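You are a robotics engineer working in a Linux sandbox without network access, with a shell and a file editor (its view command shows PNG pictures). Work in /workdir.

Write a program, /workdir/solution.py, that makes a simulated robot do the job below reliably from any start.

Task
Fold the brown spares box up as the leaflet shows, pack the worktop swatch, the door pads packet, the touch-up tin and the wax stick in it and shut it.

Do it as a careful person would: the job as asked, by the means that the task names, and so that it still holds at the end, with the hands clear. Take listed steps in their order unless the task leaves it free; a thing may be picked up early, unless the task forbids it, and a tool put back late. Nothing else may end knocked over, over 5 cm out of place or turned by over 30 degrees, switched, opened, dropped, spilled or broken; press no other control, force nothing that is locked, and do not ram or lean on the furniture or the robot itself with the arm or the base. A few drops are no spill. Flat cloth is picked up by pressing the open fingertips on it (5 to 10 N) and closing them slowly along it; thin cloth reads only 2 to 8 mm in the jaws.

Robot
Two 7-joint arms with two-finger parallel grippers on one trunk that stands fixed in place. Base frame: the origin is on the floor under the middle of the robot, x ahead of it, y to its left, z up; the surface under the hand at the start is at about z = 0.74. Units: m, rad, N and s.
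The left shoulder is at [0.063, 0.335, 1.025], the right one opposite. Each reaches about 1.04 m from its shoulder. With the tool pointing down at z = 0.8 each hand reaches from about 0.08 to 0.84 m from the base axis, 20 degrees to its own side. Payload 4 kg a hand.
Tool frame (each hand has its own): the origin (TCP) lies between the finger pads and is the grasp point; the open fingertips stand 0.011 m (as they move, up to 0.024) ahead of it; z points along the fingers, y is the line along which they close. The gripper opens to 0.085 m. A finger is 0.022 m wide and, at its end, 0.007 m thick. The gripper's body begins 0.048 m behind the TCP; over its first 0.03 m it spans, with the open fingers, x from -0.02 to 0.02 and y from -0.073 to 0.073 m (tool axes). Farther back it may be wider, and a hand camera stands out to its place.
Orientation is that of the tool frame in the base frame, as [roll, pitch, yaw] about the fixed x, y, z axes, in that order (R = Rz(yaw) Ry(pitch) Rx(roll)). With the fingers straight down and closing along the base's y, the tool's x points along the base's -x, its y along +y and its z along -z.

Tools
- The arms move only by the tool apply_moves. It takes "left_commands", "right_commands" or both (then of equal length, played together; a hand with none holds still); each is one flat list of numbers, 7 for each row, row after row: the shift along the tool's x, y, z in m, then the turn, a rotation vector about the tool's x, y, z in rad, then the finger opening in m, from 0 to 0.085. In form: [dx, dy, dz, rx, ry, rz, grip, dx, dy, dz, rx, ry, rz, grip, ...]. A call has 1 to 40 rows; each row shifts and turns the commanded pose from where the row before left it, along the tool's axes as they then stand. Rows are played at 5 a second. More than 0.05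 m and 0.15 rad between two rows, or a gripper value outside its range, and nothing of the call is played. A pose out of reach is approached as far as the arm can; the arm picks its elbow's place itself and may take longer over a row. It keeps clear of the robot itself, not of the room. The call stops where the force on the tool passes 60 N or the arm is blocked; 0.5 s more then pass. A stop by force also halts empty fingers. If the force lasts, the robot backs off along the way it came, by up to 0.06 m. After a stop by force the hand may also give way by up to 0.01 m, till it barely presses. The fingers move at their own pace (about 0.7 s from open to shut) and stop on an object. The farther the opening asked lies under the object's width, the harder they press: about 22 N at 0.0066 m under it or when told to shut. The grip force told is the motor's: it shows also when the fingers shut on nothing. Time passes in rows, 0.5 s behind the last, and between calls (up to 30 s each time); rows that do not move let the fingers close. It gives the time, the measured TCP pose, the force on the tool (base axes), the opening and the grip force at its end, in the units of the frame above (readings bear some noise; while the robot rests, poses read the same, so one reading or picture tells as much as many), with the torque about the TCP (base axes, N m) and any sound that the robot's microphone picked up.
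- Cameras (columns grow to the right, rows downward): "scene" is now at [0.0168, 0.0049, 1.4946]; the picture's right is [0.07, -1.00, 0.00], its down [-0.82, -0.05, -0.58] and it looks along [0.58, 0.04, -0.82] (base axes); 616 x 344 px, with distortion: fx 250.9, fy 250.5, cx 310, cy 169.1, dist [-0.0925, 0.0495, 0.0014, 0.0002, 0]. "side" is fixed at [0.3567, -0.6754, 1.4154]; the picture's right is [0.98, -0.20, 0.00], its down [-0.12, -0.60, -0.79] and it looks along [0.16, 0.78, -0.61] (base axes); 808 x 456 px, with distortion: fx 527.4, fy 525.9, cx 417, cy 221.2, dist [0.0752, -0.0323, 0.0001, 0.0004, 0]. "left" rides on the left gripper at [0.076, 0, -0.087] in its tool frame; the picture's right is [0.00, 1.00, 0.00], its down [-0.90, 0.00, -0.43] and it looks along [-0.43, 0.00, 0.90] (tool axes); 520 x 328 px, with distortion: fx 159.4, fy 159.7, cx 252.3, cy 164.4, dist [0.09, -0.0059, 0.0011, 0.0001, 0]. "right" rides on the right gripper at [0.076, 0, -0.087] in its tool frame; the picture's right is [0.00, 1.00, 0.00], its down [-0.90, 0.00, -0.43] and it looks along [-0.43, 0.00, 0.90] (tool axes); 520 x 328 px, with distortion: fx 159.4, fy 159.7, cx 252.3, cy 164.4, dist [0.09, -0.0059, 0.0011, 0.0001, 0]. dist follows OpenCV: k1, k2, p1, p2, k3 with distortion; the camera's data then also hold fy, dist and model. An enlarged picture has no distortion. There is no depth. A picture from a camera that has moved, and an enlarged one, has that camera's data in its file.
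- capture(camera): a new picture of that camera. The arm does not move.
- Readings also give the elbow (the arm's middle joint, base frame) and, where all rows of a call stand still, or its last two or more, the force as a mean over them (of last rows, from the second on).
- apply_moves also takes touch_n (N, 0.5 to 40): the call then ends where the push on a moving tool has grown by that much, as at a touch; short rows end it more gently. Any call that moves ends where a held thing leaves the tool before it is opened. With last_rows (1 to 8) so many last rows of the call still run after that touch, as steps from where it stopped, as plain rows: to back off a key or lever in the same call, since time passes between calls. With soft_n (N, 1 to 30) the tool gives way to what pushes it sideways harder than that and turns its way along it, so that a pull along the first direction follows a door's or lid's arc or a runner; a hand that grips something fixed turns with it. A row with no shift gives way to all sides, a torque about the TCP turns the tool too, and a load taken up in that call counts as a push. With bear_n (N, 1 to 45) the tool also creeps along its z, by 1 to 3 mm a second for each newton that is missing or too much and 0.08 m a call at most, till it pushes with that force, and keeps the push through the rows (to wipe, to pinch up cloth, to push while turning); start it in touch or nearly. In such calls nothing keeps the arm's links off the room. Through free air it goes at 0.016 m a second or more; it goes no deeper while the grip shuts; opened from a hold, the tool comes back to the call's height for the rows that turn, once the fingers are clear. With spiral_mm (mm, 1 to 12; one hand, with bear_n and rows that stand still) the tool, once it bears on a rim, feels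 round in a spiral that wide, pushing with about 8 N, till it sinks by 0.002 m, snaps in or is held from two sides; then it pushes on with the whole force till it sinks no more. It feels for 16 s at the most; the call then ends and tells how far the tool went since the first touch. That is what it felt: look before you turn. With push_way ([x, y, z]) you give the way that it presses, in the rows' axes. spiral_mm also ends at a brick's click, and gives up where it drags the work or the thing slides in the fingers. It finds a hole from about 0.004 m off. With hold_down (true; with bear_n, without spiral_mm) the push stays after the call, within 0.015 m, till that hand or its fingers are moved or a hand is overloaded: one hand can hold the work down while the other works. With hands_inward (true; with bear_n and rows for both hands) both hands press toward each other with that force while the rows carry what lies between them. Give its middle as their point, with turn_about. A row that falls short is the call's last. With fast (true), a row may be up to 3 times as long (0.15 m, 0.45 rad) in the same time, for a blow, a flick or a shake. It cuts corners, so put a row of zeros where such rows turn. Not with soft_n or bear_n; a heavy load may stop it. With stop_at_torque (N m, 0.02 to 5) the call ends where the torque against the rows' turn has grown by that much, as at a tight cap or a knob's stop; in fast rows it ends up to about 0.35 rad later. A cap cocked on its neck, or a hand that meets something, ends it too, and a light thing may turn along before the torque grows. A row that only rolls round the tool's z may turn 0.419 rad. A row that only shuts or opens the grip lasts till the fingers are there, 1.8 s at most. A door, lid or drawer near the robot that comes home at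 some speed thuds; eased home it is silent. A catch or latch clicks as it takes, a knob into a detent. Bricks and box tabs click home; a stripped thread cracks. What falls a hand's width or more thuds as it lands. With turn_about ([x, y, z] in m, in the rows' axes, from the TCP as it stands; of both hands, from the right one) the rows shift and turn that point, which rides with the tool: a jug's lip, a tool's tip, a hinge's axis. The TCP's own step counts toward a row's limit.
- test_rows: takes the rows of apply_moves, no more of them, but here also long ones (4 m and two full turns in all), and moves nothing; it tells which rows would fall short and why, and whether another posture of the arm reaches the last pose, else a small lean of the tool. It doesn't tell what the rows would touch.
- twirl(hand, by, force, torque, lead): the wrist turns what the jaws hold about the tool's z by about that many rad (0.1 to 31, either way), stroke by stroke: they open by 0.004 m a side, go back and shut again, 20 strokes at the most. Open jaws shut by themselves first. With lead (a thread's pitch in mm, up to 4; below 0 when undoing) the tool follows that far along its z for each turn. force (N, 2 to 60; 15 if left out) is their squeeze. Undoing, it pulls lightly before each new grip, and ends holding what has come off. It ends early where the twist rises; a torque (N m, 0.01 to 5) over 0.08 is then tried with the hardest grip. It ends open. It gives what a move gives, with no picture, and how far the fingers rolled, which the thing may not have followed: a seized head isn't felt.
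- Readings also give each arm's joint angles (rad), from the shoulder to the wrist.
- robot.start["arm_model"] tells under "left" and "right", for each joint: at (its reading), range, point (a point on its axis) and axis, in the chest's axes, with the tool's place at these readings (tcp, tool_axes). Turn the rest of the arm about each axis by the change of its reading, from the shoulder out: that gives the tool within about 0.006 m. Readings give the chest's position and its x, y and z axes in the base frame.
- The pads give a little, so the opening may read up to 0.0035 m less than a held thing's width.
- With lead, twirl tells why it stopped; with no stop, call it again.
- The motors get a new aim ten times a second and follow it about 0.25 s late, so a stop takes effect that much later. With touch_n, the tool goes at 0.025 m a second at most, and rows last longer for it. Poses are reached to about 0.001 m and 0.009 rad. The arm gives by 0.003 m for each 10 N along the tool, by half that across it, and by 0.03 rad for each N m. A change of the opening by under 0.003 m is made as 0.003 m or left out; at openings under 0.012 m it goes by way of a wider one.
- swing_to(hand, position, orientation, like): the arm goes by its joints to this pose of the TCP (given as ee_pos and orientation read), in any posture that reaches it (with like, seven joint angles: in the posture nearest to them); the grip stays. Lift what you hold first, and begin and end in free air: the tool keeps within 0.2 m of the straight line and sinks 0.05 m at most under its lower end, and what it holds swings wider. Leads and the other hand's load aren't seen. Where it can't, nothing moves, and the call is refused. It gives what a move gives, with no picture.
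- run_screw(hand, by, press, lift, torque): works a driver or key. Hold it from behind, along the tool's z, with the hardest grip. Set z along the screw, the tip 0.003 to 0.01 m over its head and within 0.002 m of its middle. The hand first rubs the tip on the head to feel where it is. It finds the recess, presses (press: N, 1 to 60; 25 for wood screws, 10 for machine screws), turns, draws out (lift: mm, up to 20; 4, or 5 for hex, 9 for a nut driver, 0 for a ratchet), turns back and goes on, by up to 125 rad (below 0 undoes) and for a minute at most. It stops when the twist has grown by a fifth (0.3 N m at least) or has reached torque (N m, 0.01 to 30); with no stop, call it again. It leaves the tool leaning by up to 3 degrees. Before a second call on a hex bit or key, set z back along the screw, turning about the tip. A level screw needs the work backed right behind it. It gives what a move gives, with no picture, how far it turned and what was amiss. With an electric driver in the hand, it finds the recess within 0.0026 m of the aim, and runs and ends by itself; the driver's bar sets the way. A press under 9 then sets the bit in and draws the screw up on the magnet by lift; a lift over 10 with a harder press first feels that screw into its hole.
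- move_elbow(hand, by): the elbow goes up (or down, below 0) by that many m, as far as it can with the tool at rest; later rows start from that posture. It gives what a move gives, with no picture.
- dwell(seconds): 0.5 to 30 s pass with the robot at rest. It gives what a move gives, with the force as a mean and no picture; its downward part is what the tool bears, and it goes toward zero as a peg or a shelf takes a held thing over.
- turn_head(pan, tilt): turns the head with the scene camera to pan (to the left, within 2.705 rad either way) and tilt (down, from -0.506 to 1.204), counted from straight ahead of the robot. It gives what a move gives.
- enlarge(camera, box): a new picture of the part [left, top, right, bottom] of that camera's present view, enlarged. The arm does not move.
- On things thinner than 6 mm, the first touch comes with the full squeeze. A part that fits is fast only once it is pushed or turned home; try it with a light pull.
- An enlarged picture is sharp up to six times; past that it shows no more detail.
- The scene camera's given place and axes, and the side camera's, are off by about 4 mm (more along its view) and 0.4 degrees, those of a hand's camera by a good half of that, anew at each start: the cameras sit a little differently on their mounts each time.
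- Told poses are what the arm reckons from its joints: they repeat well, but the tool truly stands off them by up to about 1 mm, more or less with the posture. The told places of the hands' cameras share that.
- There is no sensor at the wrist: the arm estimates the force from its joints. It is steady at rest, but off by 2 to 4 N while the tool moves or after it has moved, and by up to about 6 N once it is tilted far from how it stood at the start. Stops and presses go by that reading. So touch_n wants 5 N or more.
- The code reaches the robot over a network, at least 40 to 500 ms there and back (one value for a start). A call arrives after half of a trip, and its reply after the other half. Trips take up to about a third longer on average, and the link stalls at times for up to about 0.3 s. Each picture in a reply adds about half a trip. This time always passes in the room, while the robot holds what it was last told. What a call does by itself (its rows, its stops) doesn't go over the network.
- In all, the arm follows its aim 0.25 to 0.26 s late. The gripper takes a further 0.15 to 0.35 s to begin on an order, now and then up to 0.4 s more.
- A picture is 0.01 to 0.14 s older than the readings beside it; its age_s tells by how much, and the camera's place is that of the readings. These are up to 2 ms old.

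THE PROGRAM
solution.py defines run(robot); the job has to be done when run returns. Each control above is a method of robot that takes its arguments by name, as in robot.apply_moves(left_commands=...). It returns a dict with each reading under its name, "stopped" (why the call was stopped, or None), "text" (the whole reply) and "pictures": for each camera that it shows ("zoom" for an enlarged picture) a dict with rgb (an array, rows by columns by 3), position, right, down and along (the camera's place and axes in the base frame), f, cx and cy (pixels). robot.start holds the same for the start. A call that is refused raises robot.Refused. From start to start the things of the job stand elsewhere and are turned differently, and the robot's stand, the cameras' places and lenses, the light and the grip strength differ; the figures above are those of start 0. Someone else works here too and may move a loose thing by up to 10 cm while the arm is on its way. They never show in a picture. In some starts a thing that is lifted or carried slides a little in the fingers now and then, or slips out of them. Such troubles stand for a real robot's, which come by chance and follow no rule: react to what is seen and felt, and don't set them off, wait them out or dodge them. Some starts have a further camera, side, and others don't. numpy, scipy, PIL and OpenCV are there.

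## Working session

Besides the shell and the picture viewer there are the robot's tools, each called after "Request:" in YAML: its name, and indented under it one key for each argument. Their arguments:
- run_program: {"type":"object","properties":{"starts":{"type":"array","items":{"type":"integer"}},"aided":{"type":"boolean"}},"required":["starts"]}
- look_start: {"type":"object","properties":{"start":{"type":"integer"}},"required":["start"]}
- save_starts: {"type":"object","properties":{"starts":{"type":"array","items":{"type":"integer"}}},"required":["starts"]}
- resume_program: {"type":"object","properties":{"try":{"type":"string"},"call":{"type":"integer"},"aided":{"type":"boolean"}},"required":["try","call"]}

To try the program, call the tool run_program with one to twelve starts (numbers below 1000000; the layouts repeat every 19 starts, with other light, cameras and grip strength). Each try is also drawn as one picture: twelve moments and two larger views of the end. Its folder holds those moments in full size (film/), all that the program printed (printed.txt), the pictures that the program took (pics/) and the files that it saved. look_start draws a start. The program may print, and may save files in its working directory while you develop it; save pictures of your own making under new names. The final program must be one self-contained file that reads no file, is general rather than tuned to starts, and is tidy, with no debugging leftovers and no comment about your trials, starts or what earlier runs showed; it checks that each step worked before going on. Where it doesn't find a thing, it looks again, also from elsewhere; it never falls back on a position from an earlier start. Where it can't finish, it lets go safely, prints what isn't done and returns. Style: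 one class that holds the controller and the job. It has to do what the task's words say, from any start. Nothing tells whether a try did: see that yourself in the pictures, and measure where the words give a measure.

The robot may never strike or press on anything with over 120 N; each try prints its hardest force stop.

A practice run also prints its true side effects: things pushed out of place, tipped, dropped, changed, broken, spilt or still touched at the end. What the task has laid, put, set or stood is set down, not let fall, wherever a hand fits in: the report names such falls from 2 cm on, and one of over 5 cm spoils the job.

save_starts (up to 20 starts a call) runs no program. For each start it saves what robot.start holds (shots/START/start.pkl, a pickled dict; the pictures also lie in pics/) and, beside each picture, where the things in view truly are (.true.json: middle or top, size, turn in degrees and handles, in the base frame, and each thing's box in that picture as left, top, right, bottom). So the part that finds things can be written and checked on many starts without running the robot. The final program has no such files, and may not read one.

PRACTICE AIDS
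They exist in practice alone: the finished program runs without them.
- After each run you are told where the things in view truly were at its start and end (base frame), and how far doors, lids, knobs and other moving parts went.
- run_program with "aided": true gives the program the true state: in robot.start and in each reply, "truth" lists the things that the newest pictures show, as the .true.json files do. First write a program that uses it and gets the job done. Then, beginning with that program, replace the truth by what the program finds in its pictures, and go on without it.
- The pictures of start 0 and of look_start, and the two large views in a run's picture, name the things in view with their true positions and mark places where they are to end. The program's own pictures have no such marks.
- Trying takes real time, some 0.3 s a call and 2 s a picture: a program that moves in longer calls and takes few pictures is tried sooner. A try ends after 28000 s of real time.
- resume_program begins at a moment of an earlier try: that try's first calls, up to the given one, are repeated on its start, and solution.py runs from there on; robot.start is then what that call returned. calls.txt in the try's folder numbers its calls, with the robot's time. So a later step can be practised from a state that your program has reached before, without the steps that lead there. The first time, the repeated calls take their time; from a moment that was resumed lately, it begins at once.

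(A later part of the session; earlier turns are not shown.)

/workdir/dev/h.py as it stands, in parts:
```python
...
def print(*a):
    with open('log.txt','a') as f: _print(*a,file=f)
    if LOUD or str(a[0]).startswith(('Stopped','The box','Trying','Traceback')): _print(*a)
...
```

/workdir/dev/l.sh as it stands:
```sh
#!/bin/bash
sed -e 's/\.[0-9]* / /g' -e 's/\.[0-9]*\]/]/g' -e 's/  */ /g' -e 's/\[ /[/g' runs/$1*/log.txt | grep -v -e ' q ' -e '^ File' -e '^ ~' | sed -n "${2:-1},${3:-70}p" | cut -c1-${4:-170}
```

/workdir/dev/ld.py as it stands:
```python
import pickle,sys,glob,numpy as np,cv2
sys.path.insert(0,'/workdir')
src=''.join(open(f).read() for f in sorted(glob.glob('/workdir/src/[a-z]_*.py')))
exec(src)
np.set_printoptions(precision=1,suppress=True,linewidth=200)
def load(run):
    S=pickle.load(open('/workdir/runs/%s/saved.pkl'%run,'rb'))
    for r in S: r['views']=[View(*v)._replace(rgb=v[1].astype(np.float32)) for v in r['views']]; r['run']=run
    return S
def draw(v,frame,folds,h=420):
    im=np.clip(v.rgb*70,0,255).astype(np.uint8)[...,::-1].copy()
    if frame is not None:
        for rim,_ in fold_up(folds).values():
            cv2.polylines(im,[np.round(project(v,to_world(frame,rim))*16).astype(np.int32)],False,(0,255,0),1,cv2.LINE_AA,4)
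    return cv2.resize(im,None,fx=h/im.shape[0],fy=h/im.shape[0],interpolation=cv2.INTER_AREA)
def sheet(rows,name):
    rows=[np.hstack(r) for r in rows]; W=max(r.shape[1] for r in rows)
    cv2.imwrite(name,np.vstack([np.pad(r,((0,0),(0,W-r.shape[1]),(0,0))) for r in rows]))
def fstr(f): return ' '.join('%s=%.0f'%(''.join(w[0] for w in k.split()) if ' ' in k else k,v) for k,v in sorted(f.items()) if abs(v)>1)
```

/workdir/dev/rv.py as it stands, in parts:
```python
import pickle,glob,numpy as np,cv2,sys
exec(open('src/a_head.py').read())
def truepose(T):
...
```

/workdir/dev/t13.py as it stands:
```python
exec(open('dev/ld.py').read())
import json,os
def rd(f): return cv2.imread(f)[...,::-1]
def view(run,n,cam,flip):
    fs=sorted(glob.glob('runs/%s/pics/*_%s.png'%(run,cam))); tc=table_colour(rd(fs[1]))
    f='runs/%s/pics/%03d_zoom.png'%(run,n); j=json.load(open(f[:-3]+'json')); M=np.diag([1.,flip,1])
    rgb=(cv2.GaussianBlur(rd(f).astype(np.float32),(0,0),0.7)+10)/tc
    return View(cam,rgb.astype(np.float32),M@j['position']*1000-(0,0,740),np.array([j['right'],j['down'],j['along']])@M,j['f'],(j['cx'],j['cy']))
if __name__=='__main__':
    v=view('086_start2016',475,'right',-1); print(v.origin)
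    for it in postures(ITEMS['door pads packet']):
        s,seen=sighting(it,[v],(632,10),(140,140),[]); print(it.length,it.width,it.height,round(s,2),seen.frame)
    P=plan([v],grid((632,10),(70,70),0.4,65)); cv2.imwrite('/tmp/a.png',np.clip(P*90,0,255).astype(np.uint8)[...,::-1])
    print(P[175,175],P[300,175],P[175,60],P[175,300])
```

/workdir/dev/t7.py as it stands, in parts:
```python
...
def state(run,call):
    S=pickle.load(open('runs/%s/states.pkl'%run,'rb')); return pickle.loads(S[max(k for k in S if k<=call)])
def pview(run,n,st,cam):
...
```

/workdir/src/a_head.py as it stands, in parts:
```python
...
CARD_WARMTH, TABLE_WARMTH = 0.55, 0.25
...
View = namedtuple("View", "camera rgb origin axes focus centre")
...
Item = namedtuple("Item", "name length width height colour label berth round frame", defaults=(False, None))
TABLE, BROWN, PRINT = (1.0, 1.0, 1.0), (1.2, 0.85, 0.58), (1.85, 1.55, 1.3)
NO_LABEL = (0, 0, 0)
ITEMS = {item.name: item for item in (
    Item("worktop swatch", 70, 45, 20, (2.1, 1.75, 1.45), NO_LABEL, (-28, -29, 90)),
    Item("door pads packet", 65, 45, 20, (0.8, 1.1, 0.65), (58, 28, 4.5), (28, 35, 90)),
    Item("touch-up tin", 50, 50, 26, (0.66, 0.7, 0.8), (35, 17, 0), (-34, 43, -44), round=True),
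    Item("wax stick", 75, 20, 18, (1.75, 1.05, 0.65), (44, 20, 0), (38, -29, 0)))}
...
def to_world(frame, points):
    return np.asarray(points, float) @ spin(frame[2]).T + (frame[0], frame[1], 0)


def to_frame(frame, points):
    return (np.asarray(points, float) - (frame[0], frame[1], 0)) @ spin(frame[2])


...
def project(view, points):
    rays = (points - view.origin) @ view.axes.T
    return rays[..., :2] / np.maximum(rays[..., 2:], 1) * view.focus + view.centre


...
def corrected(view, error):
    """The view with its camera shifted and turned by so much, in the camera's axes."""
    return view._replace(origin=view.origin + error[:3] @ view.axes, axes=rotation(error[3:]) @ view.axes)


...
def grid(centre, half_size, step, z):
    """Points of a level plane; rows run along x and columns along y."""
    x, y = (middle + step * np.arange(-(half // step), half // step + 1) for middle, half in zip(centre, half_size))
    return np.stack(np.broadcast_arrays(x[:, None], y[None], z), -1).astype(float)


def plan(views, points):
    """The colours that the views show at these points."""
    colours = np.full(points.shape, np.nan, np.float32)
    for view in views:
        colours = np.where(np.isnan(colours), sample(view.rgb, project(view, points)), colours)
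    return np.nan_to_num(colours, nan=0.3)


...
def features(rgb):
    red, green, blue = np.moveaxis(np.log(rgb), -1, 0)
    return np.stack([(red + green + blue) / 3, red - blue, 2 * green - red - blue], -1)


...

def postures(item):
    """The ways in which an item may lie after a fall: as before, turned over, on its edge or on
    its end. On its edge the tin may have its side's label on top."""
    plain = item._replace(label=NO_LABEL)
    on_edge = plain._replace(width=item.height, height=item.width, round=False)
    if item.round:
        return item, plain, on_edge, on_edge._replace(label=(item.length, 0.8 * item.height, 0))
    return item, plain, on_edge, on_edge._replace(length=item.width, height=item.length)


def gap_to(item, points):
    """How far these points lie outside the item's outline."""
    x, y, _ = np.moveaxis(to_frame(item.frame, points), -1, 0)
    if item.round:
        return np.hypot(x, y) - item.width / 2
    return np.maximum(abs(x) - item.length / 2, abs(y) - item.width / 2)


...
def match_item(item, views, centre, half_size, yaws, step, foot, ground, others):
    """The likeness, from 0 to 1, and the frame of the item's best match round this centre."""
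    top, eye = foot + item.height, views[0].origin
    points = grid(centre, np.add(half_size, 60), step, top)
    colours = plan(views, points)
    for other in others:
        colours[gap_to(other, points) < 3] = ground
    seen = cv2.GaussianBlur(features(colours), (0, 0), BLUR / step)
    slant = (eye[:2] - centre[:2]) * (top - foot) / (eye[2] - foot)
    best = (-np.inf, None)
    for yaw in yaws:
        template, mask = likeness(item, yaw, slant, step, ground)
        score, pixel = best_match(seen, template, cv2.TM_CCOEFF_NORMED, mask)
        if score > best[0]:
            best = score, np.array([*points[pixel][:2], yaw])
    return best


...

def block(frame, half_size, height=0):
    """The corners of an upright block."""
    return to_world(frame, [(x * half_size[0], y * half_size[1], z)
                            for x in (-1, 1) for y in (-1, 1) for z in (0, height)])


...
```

```bash
cd /workdir; dev/l.sh 087 1 110 150 | grep -v -e '^Trace' -e 'File' | cut -c1-150
```

```text
#289 t576 == pack the worktop swatch
#294 t581 items door h20L [644 407 234 ][0 1] touc h26L [451 -356 2 ][-1 0] work h20 [568 -358 165 ][-1 1] wax h18L [583 -481 126 ][-1 1 ]
 match work h20 l f0 s92 [569 -358 165 ]
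#305 t604 drop 12 at [4 -95 92]
Trying to pack the worktop swatch: test drop.
#315 t614 truth wor [3 -158] z10
#315 t614 box [462 -60 -0] err [0 0 -0] 
#315 t614 draw [-0 70 0 ]
#321 t618 box [461 -60 -0] err [-0 0 -0] 
#333 t640 box [461 9 -0] err [-0 1 -0] 
#339 t645 items door h20L [644 407 234 ][0 1] touc h26L [451 -356 2 ][-1 0] work h20 [462 -217 77 ][-1 1] wax h18L [583 -481 126 ][-1 1 ]
 match work h20 l f0 s92 [463 -217 77 ]
 match work h20 l f42 s78 [433 -16 90 ]
 match work h20 l f3 s87 [433 -14 90 ]
 match work h20 l f23 s74 [434 -16 90 ]
#356 t676 draw [0 -69 0 ]
#362 t682 box [461 9 -0] err [-0 1 -0] 
#374 t701 box [462 -58 0] err [-0 1 0] 
#374 t701 packed at [-28 -25] 90
#380 t705 box [462 -58 0] err [-0 1 0] 
#380 t705 == pack the door pads packet
#385 t710 items door h20L [644 407 234 ][0 1] touc h26L [451 -356 2 ][-1 0] wax h18L [583 -481 126 ][-1 1 ]
 match door h20L r f0 s87 [643 406 234 ]
#398 t736 drop 10 at [102 43 89]
Trying to pack the door pads packet: test drop.
#408 t745 truth doo [112 37] z22
#408 t745 box [462 -58 0] err [-0 1 0] 
#408 t745 draw [-60 -1 -0 ]
#414 t748 box [462 -58 0] err [-0 1 0] 
#426 t767 box [401 -59 0] err [-0 1 0] 
 match door h20L s f0 s61 [607 -21 270]
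 match door h20 r f0 s53 [570 -21 109 ]
 match door h45 r f0 s87 [575 -19 88 ]
 match door h65 r f0 s75 [577 -12 88 ]
#435 t783 items door h45 [575 -19 88 ][0 1] touc h26L [451 -356 2 ][-1 0] wax h18L [583 -481 126 ][-1 1 ]
#448 t812 draw [60 -0 -0 ]
#454 t816 box [401 -59 0] err [-0 1 0] 
#466 t835 box [462 -58 0] err [-0 1 -0] 
#471 t840 items door h20L [702 372 268 ][0 1] touc h26L [451 -356 2 ][-1 0] wax h18L [583 -481 126 ][-1 1 ]
 match door h20L r f0 s87 [702 370 268 ]
 match door h20L r f42 s75 [490 -24 270 ]
 match door h20L r f3 s86 [489 -23 272 ]
 match door h20L r f23 s74 [489 -18 272 ]
#490 t875 packed at [27 34] 272
#496 t883 box [462 -58 0] err [-0 1 -0] 
#496 t883 == pack the touch-up tin
#501 t889 items touc h26L [451 -356 2 ][-1 0] wax h18L [583 -481 126 ][-1 1 ]
 match touc h26L l f0 s91 [451 -356 2 ]
#512 t910 drop 8 at [-13 -94 89]
Trying to pack the touch-up tin: test drop.
#522 t919 truth tou [-18 -101] z25
#522 t919 box [462 -57 0] err [-0 1 -0] 
#522 t919 draw [-0 67 -0 ]
#528 t924 box [462 -57 1 ] err [-0 0 -0 ] 
#540 t944 box [462 9 1 ] err [-0 1 -0 ] 
 match touc h26L s f0 s68 [457 -163 -2 ]
 match touc h26L l f0 s65 [446 -159 2 ]
 match touc h50 l f0 s63 [387 -43 90 ]
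 match touc h50L l f0 s69 [442 -158 0 ]
#549 t956 items touc h50L [442 -158 0 ][-3 3 ] wax h18L [583 -481 126 ][-1 1 ]
 !559 stopped in row 5 (left hand): the force on the tool changed by as much as was asked; the commanded pose now lies on the row's line, as far along
#563 t982 draw [-0 -69 -0 ]
#569 t989 box [462 9 1 ] err [-0 1 -0 ] 
#581 t1008 box [462 -59 1] err [-0 1 0] 
 match touc h26L s f0 s53 [608 -188 167 ]
 match touc h26L l f0 s62 [437 -377 86 ]
 match touc h50L l f0 s68 [441 -382 86 ]
#589 t1018 items touc h50L [441 -382 86 ][-3 1] wax h18L [583 -481 126 ][-1 1 ]
 !598 left hand out of reach, approached as far as the arm can: row 5 (row 5: joint 4 at its end (1 is at the shoulder); short by 0 m and 0 rad)
Trying to pack the touch-up tin: a pose was out of reach.
 !600 stopped in row 7 (left hand): the force on the tool changed by as much as was asked; the commanded pose now lies on the row's line, as far along
#614 t1063 box [462 -59 1] err [-0 1 0] 
 match touc h26L l f0 s61 [436 -376 82 ]
 match touc h50 l f0 s50 [577 -526 90 ]
 match touc h50L l f0 s67 [440 -380 86 ]
 match touc h26L l f0 s53 [360 -117 86 ]
 match touc h50 l f0 s63 [388 -2 98 ]
 match touc h50L l f0 s64 [373 -96 90 ]
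 match touc h50L l f23 s50 [386 -69 90 ]
 match touc h50 r f0 s51 [560 549 83 ]
 match touc h50L r f0 s55 [520 495 75 ]
 match touc h50 r f0 s53 [374 123 97 ]
 match touc h50L r f0 s60 [360 115 95 ]
 match touc h50 l f0 s59 [392 -2 107 ]
 match touc h50L l f0 s57 [374 -104 90 ]
 match touc h50L l f3 s59 [459 -98 90 ]
 match touc h50L l f23 s71 [463 -97 92 ]
#634 t1104 items touc h50L [463 -97 92 ][19 285] wax h18L [583 -481 126 ][-1 1 ]
 !639 stopped in row 5 (left hand): the force on the tool changed by as much as was asked; the commanded pose now lies on the row's line, as far along
Trying to pack the touch-up tin: the fingers met something beside the touch-up tin.
#649 t1129 box [462 -63 1] err [-0 0 0] 
 match touc h26L l f0 s54 [361 -120 90 ]
 match touc h50 l f0 s61 [389 -5 97 ]
 match touc h50L l f0 s64 [376 -104 90 ]
 match touc h50L l f23 s53 [387 -103 90 ]
 match touc h26L l f0 s50 [362 -99 88 ]
 match touc h50 l f0 s63 [389 -6 96 ]
 match touc h50L l f0 s63 [375 -76 90 ]
 match touc h50L l f23 s50 [386 -31 90 ]
 match touc h26L r f0 s50 [421 495 144 ]
 match touc h50 r f0 s55 [560 548 81 ]
 match touc h50L r f0 s58 [361 383 90 ]
 match touc h50 r f0 s53 [375 118 101 ]
 match touc h50L r f0 s60 [360 113 95 ]
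 match touc h50 l f0 s59 [392 -6 107 ]
 match touc h50L l f0 s55 [374 -104 90 ]
 match touc h50L l f3 s58 [458 -103 90 ]
 match touc h50L l f23 s70 [464 -100 92 ]
#669 t1174 items touc h50L [464 -100 92 ][20 282] wax h18L [583 -481 126 ][-1 1 ]
Trying to pack the touch-up tin: the grasp missed the touch-up tin.
```

View /workdir/runs/087_start1916/sheet.png

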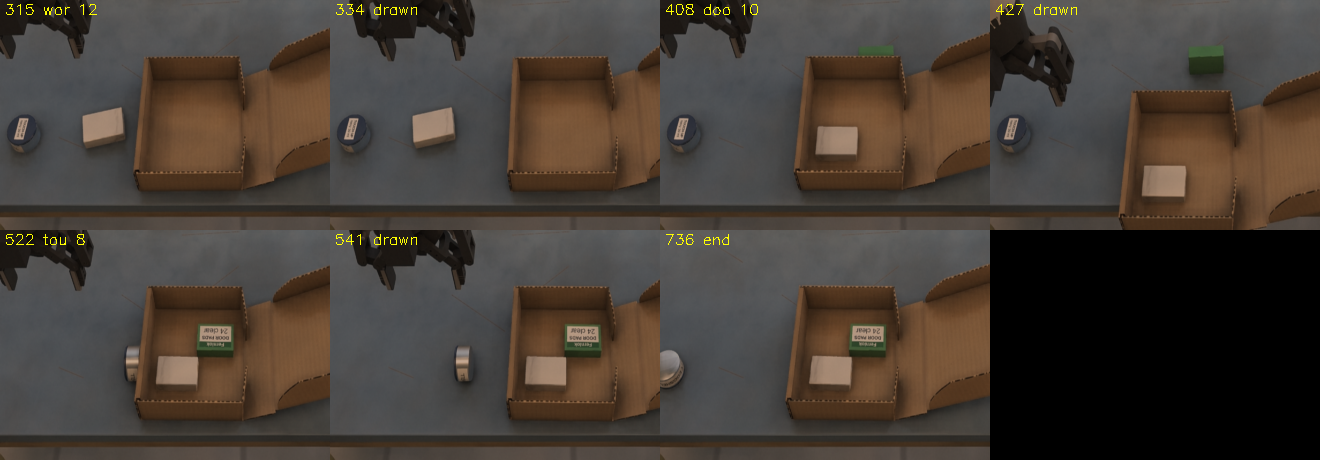

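```bash
cd /workdir; cat > dev/t14.py <<'E'
exec(open('dev/ld.py').read())
def fines(run):
    F=pickle.load(open('runs/%s/fine.pkl'%run,'rb'))
    for f in F: v=View(*f['view']); f['v']=v._replace(rgb=v.rgb.astype(np.float32))
    return F
if __name__=='__main__':
    F=fines('087_start1916'); T=[]
    for i,f in enumerate(F):
        if f['item'][0].startswith('touch'): print(i,f['v'].origin.round(),end='; ')
    def crop(i,c,z):
        P=plan([F[i]['v']],grid(c,(55,55),0.4,z)); T.append(np.clip(P*80,0,255).astype(np.uint8)[...,::-1].copy()); m=P[137-35:137+35,137-20:137+20].reshape(-1,3); print('\n',i,m.mean(0).round(2).tolist(),np.median(m,0).round(2).tolist(),end='')
    k=[i for i,f in enumerate(F) if f['item'][0].startswith('touch')]
    crop(k[0],(451,-356),26); crop(k[1],(445,-160),50); crop(k[2],(443,-383),26); crop(k[3],(443,-383),26)
    for i in k[4:]:
        if np.linalg.norm(F[i]['v'].origin[:2]-(530,-100))<90: crop(i,(463,-97),73); break
    cv2.imwrite('/tmp/a.png',np.hstack(T))
E
python dev/t14.py; ls runs/*/fine.pkl | tr '\n' ' '
```

```text
9 [ 530. -349.  183.]; 10 [ 491. -146.  312.]; 11 [ 483. -375.  314.]; 12 [ 480. -379.  314.]; 13 [502. -55. 315.]; 14 [535. 420. 308.]; 15 [535. 151. 307.]; 16 [ 539. -147.  315.]; 17 [503. -94. 312.]; 18 [501. -60. 312.]; 19 [537. 418. 307.]; 20 [537. 149. 307.]; 21 [ 538. -147.  312.]; 22 [504. -98. 315.]; 23 [502. -69. 315.]; 24 [536. 420. 308.]; 25 [536. 149. 308.]; 26 [ 539. -148.  314.]; 27 [ 538. -417.  313.]; 
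 9 [2.0299999713897705, 1.7300000190734863, 1.5] [2.059999942779541, 1.7599999904632568, 1.5399999618530273]
 10 [1.9700000286102295, 1.7300000190734863, 1.5199999809265137] [2.009999990463257, 1.8200000524520874, 1.5800000429153442]
 11 [2.059999942779541, 1.75, 1.4700000286102295] [2.190000057220459, 1.7999999523162842, 1.4600000381469727]
 12 [2.1500000953674316, 1.8300000429153442, 1.5399999618530273] [2.2699999809265137, 1.8600000143051147, 1.5099999904632568]
 13 [1.5700000524520874, 1.2699999809265137, 1.0199999809265137] [1.8799999952316284, 1.5299999713897705, 1.2599999904632568]runs/062_start1900/fine.pkl runs/063_start1900/fine.pkl runs/064_start1901/fine.pkl runs/064_start1902/fine.pkl runs/064_start1903/fine.pkl runs/064_start1904/fine.pkl runs/065_start1902/fine.pkl runs/066_start1902/fine.pkl runs/067_start1904/fine.pkl runs/068_start1905/fine.pkl runs/068_start1906/fine.pkl runs/068_start1908/fine.pkl runs/068_start1909/fine.pkl runs/068_start1910/fine.pkl runs/068_start1912/fine.pkl runs/069_start1905/fine.pkl runs/070_start1905/fine.pkl runs/071_start1905/fine.pkl runs/072_start1905/fine.pkl runs/072_start1906/fine.pkl runs/072_start1911/fine.pkl runs/072_start1913/fine.pkl runs/072_start1914/fine.pkl runs/073_start1913/fine.pkl runs/074_start1913/fine.pkl runs/075_start1915/fine.pkl runs/075_start1916/fine.pkl runs/075_start1917/fine.pkl runs/075_start1918/fine.pkl runs/076_start1916/fine.pkl runs/077_start1916/fine.pkl runs/078_start1916/fine.pkl runs/079_start1916/fine.pkl runs/080_start1916/fine.pkl runs/081_start1916/fine.pkl runs/083_start1916/fine.pkl runs/087_start1916/fine.pkl 
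```

View /tmp/a.png

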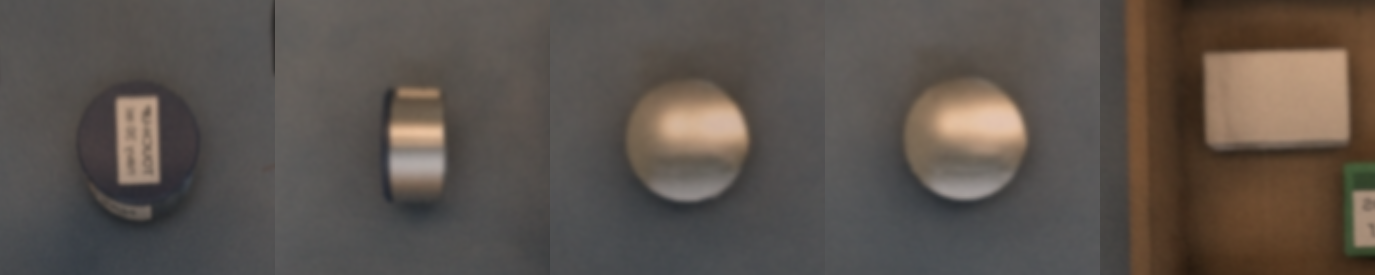

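```bash
cd /workdir
python - <<'E'
p='src/a_head.py'; s=open(p).read()
def rep(old,new):
    global s
    assert s.count(old)==1,old
    s=s.replace(old,new)
rep("TABLE, BROWN, PRINT = (1.0, 1.0, 1.0), (1.2, 0.85, 0.58), (1.85, 1.55, 1.3)",
    "TABLE, BROWN, PRINT, METAL = (1.0, 1.0, 1.0), (1.2, 0.85, 0.58), (1.85, 1.55, 1.3), (1.8, 1.55, 1.35)")
a=s.index('def postures(item):'); b=s.index('def gap_to(')
s=s[:a]+'''def postures(item):
    """The ways in which an item may lie after a fall: as before, turned over, on its edge or on
    its end. Below its lid the tin is bare."""
    plain = item._replace(label=NO_LABEL, colour=METAL if item.round else item.colour)
    on_edge = plain._replace(width=item.height, height=item.width, round=False)
    return item, plain, on_edge, on_edge._replace(length=item.width, height=item.length)


'''+s[b:]
rep('''        colours[gap_to(other, points) < 3] = ground
''','''        at_its_top = eye + (points - eye) * (eye[2] - other.height) / (eye[2] - top)
        colours[gap_to(other, at_its_top) < 3] = ground
''')
rep('''def block(frame, half_size, height=0):''','''def stray(item, view, box, packed):
    """The item, however it lies in the box, as the patch that looks like neither the card nor the
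    packed items; None where there is no such patch."""
    points = to_world(box, grid((0, 0), (88, 80), 1, 25))
    tones = features(plan([view], points))
    foreign = (tones[..., 1] < CARD_WARMTH) | (tones[..., 2] > 0.35)
    for other in packed:
        gap, own = gap_to(other, points), features(np.array([other.colour, PRINT]))
        unlike = np.linalg.norm(tones[..., None, :] - own, axis=3).min(2) > 0.55
        foreign = np.where(gap < 4, unlike & (gap < -4), foreign)
    patch = cv2.morphologyEx(foreign.astype(np.uint8), cv2.MORPH_OPEN, np.ones((7, 7))) > 0
    if patch.sum() < 250:
        return None
    centre, (along, across), yaw = cv2.minAreaRect(points[patch][:, :2].astype(np.float32))
    centre = to_world(box, np.clip(to_frame(box, (*centre, 0)), (-74, -62, 0), (74, 66, 0)))
    return item._replace(width=min(along, across), frame=np.array([*centre[:2], yaw + 90 * (across > along)]))


def block(frame, half_size, height=0):''')
open(p,'w').write(s)
E
cat > dev/t15.py <<'E'
exec(open('dev/t14.py').read().split("if __name__")[0])
T=[];out=[]
for run in [r.split('/')[1] for r in sorted(glob.glob('runs/0[678]*/fine.pkl')) if os.path.getsize(r)>1000] if (os:=__import__('os')) else 0:
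    try: F=fines(run); S=pickle.load(open('runs/%s/states.pkl'%run,'rb'))
    except Exception as e: continue
    st=[pickle.loads(S[k]) for k in sorted(S)]; st=[x for x in st if x['packed']]
    if not st or run[:3] in('077','078','079','080','081','087'): continue
    fin=st[-1]['packed']; seq=list(fin); line=[]
    fr=lambda v: np.array(v[-1] if isinstance(v,tuple) else v)
    for f in F:
        name=f['item'][0] if 'item' in f else f['name']
        if f['foot']!=3 or name not in seq or np.linalg.norm(f['r'][1][:2]-fr(fin[name])[:2])>1: continue
        k=seq.index(name); box=[x for x in st if len(x['packed'])>k][0]['box']; P=[ITEMS[n]._replace(frame=fr(fin[n])) for n in seq[:k+1]]
        a=stray(ITEMS[name],f['v'],box,P[:-1]); b=stray(ITEMS[name],f['v'],box,P)
        line.append('%s %s%s'%(name[:3],'None' if a is None else 'd%.0f w%.0f'%(np.linalg.norm(a.frame[:2]-P[-1].frame[:2]),a.width),' FALSE' if b else ''))
        if (b or a is None) and len(T)<8: T.append(np.clip(plan([f['v']],to_world(box,grid((0,0),(88,80),1,25)))*90,0,255).astype(np.uint8)[...,::-1])
    if line: print(run,'; '.join(line))
if T: cv2.imwrite('/tmp/a.png',np.hstack(T))
E
python dev/t15.py
```

```text
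(no output)
```

```bash
cd /workdir; python - <<'E'
exec(open('dev/t14.py').read().split("if __name__")[0])
F=pickle.load(open('runs/075_start1916/fine.pkl','rb')); print(len(F),[(k,type(v).__name__) for k,v in F[0].items()]); print([(f.get('name',f.get('item'))[:3],f['foot']) for f in F])
E
```

```text
26 [('name', 'str'), ('views', 'NoneType'), ('foot', 'int'), ('ground', 'tuple'), ('others', 'dict'), ('r', 'tuple')]
[('doo', 0), ('tou', 0), ('wor', 0), ('wax', 0), ('doo', 0), ('tou', 0), ('wor', 0), ('wax', 0), ('doo', 0), ('doo', 42), ('doo', 3.0), ('tou', 0), ('wor', 0), ('wax', 0), ('tou', 0), ('tou', 42), ('tou', 3.0), ('wor', 0), ('wax', 0), ('wor', 0), ('wor', 42), ('wor', 3.0), ('wax', 0), ('wax', 0), ('wax', 42), ('wax', 3.0)]
```

```bash
cd /workdir; cat > dev/t15.py <<'E'
exec(open('dev/t13.py').read().split("if __name__")[0])
T=[]
for run in [r.split('/')[1] for r in sorted(glob.glob('runs/068*/states.pkl')+glob.glob('runs/07[25]*/states.pkl'))]:
    S=pickle.load(open('runs/%s/states.pkl'%run,'rb')); st=[pickle.loads(S[k]) for k in sorted(S)]
    pre=[x for x in st if not x['packed']][-1]; st=[x for x in st if x['packed']]
    if not st: continue
    fin=st[-1]['packed']; seq=list(fin); flip=pre['flip']; line=[]; k=0
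    for f in sorted(glob.glob('runs/%s/pics/*_zoom.json'%run)):
        j=json.load(open(f)); o=np.array(j['position'])*(1000,1000*flip,1000)-(0,0,740)
        if k>3 or abs(o[2]-197)>8 or np.linalg.norm(o[:2]-st[k]['box'][:2])>135: continue
        name=seq[k]; hand=1 if pre['items'][name][1]>-30 else -1; cam='left' if hand*flip>0 else 'right'
        v=corrected(view(run,int(f.split('/')[-1][:3]),cam,flip),pre['errors'][cam]); box=st[k]['box']
        rgb=v.rgb.copy(); tcp=np.array([*fin[name][:2],110]); row=int(project(v,tcp-(0,0,20))[1])-5; rgb[row:]=BROWN
        v=v._replace(rgb=cv2.copyMakeBorder(rgb,600,600,600,600,cv2.BORDER_CONSTANT,value=BROWN),centre=np.add(v.centre,600))
        P=[ITEMS[n]._replace(frame=fin[n]) for n in seq[:k+1]]; k+=1
        a=stray(ITEMS[name],v,box,P[:-1]); b=stray(ITEMS[name],v,box,P)
        line.append('%s %s%s'%(name[:3],'None' if a is None else 'd%.0f w%.0f'%(np.linalg.norm(a.frame[:2]-P[-1].frame[:2]),a.width),' FALSE' if b else ''))
        if (b or a is None) and len(T)<16: T.append(np.clip(plan([v],to_world(box,grid((0,0),(88,80),1,25)))*90,0,255).astype(np.uint8)[...,::-1])
    print(run,'; '.join(line))
if T: sheet([T[i:i+8] for i in range(0,len(T),8)],'/tmp/a.png')
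E
python dev/t15.py
```

```text
068_start1908 doo d2 w78 FALSE; tou d20 w51; wor d27 w127 FALSE; wax d43 w109 FALSE
068_start1909 doo d25 w84 FALSE; tou d32 w52 FALSE; wor d29 w126 FALSE; wax d44 w110 FALSE
068_start1910 doo d23 w87 FALSE; tou d44 w62 FALSE; wor d23 w131 FALSE; wax d45 w107 FALSE
068_start1912 doo d2 w75; tou d13 w54; wor d27 w113 FALSE; wax d44 w110 FALSE
072_start1905 doo d26 w89 FALSE; tou d35 w60 FALSE; wor d28 w127 FALSE; wax d43 w109 FALSE
072_start1906 doo d26 w80 FALSE; tou d18 w54; wor d28 w127 FALSE; wax d45 w109 FALSE
072_start1911 doo d29 w84 FALSE; tou d45 w56 FALSE; wor d28 w127 FALSE; wax d44 w112 FALSE
072_start1913 doo d27 w87 FALSE; tou d49 w63 FALSE; wor d27 w131 FALSE; wax d44 w108 FALSE
072_start1914 doo d26 w89 FALSE; tou d47 w57 FALSE; wor d24 w131 FALSE; wax d45 w110 FALSE
075_start1915 doo d28 w86 FALSE; tou d31 w52 FALSE; wor d27 w132 FALSE; wax d44 w111 FALSE
075_start1916 doo d24 w79 FALSE; tou d18 w53; wor d40 w106 FALSE; wax d42 w108 FALSE
075_start1917 doo d27 w84 FALSE; tou d44 w59 FALSE; wor d27 w127 FALSE; wax d43 w109 FALSE
075_start1918 doo d24 w85 FALSE; tou d41 w60 FALSE; wor d25 w132 FALSE; wax d44 w110 FALSE
```

View /tmp/a.png

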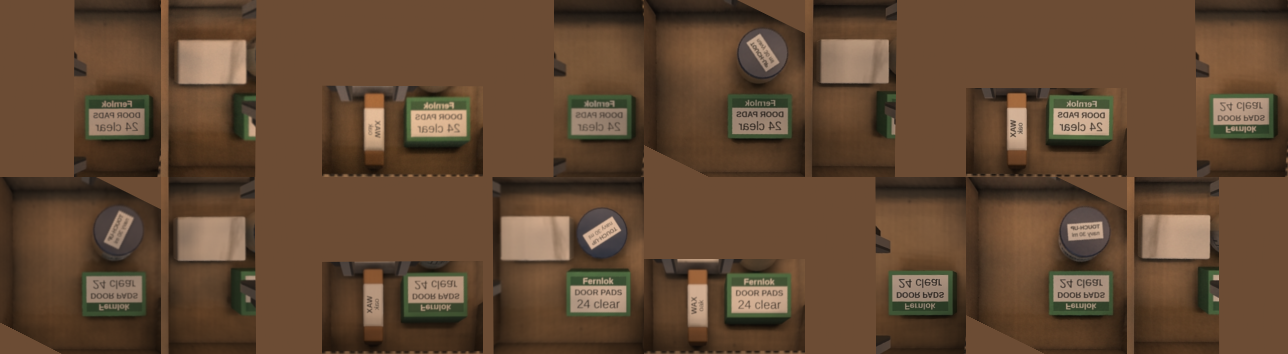

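```bash
cd /workdir; ls; ls src dev; wc -l src/*
```

```text
__pycache__
dev
pics
runs
shots
solution.py
src
start0
dev:
angles.pkl
drops.py
e1.py
e10.py
e11.py
e12.py
e13.py
e14.py
e15.py
e16.py
e17.py
e18.py
e2.py
e3.py
e4.py
e5.py
e6.py
e7.py
e8.py
e9.py
fitk.py
full.py
h.py
l.sh
lay.py
lay2.py
lay3.py
ld.py
lib.py
mk.sh
mont.py
p.sh
plan.png
plan.py
rs.sh
rv.py
s.sh
solution_082.py
solution_084.py
solution_085.py
src_072
src_078
src_081
src_082
src_084
src_085
st.py
st_ok044.py
st_old.py
stat.py
t1.py
t10.py
t11.py
t12.py
t13.py
t14.py
t15.py
t2.py
t3.py
t4.py
t5.py
t6.py
t7.py
t8.py
t9.py
util.py
v.png
v387.png
v393.png
v409.png
vv.py
x1.py
x10.py
x11.py
x12.py
x13.py
x14.py
x2.py
x3.py
x4.py
x5.py
x6.py
x7.py
x8.py
x9.py

src:
a_head.py
b_motion.py
c_cam.py
d_items.py
e_fold.py
f_job.py
  429 src/a_head.py
  186 src/b_motion.py
  159 src/c_cam.py
  205 src/d_items.py
  261 src/e_fold.py
  109 src/f_job.py
 1349 total
```

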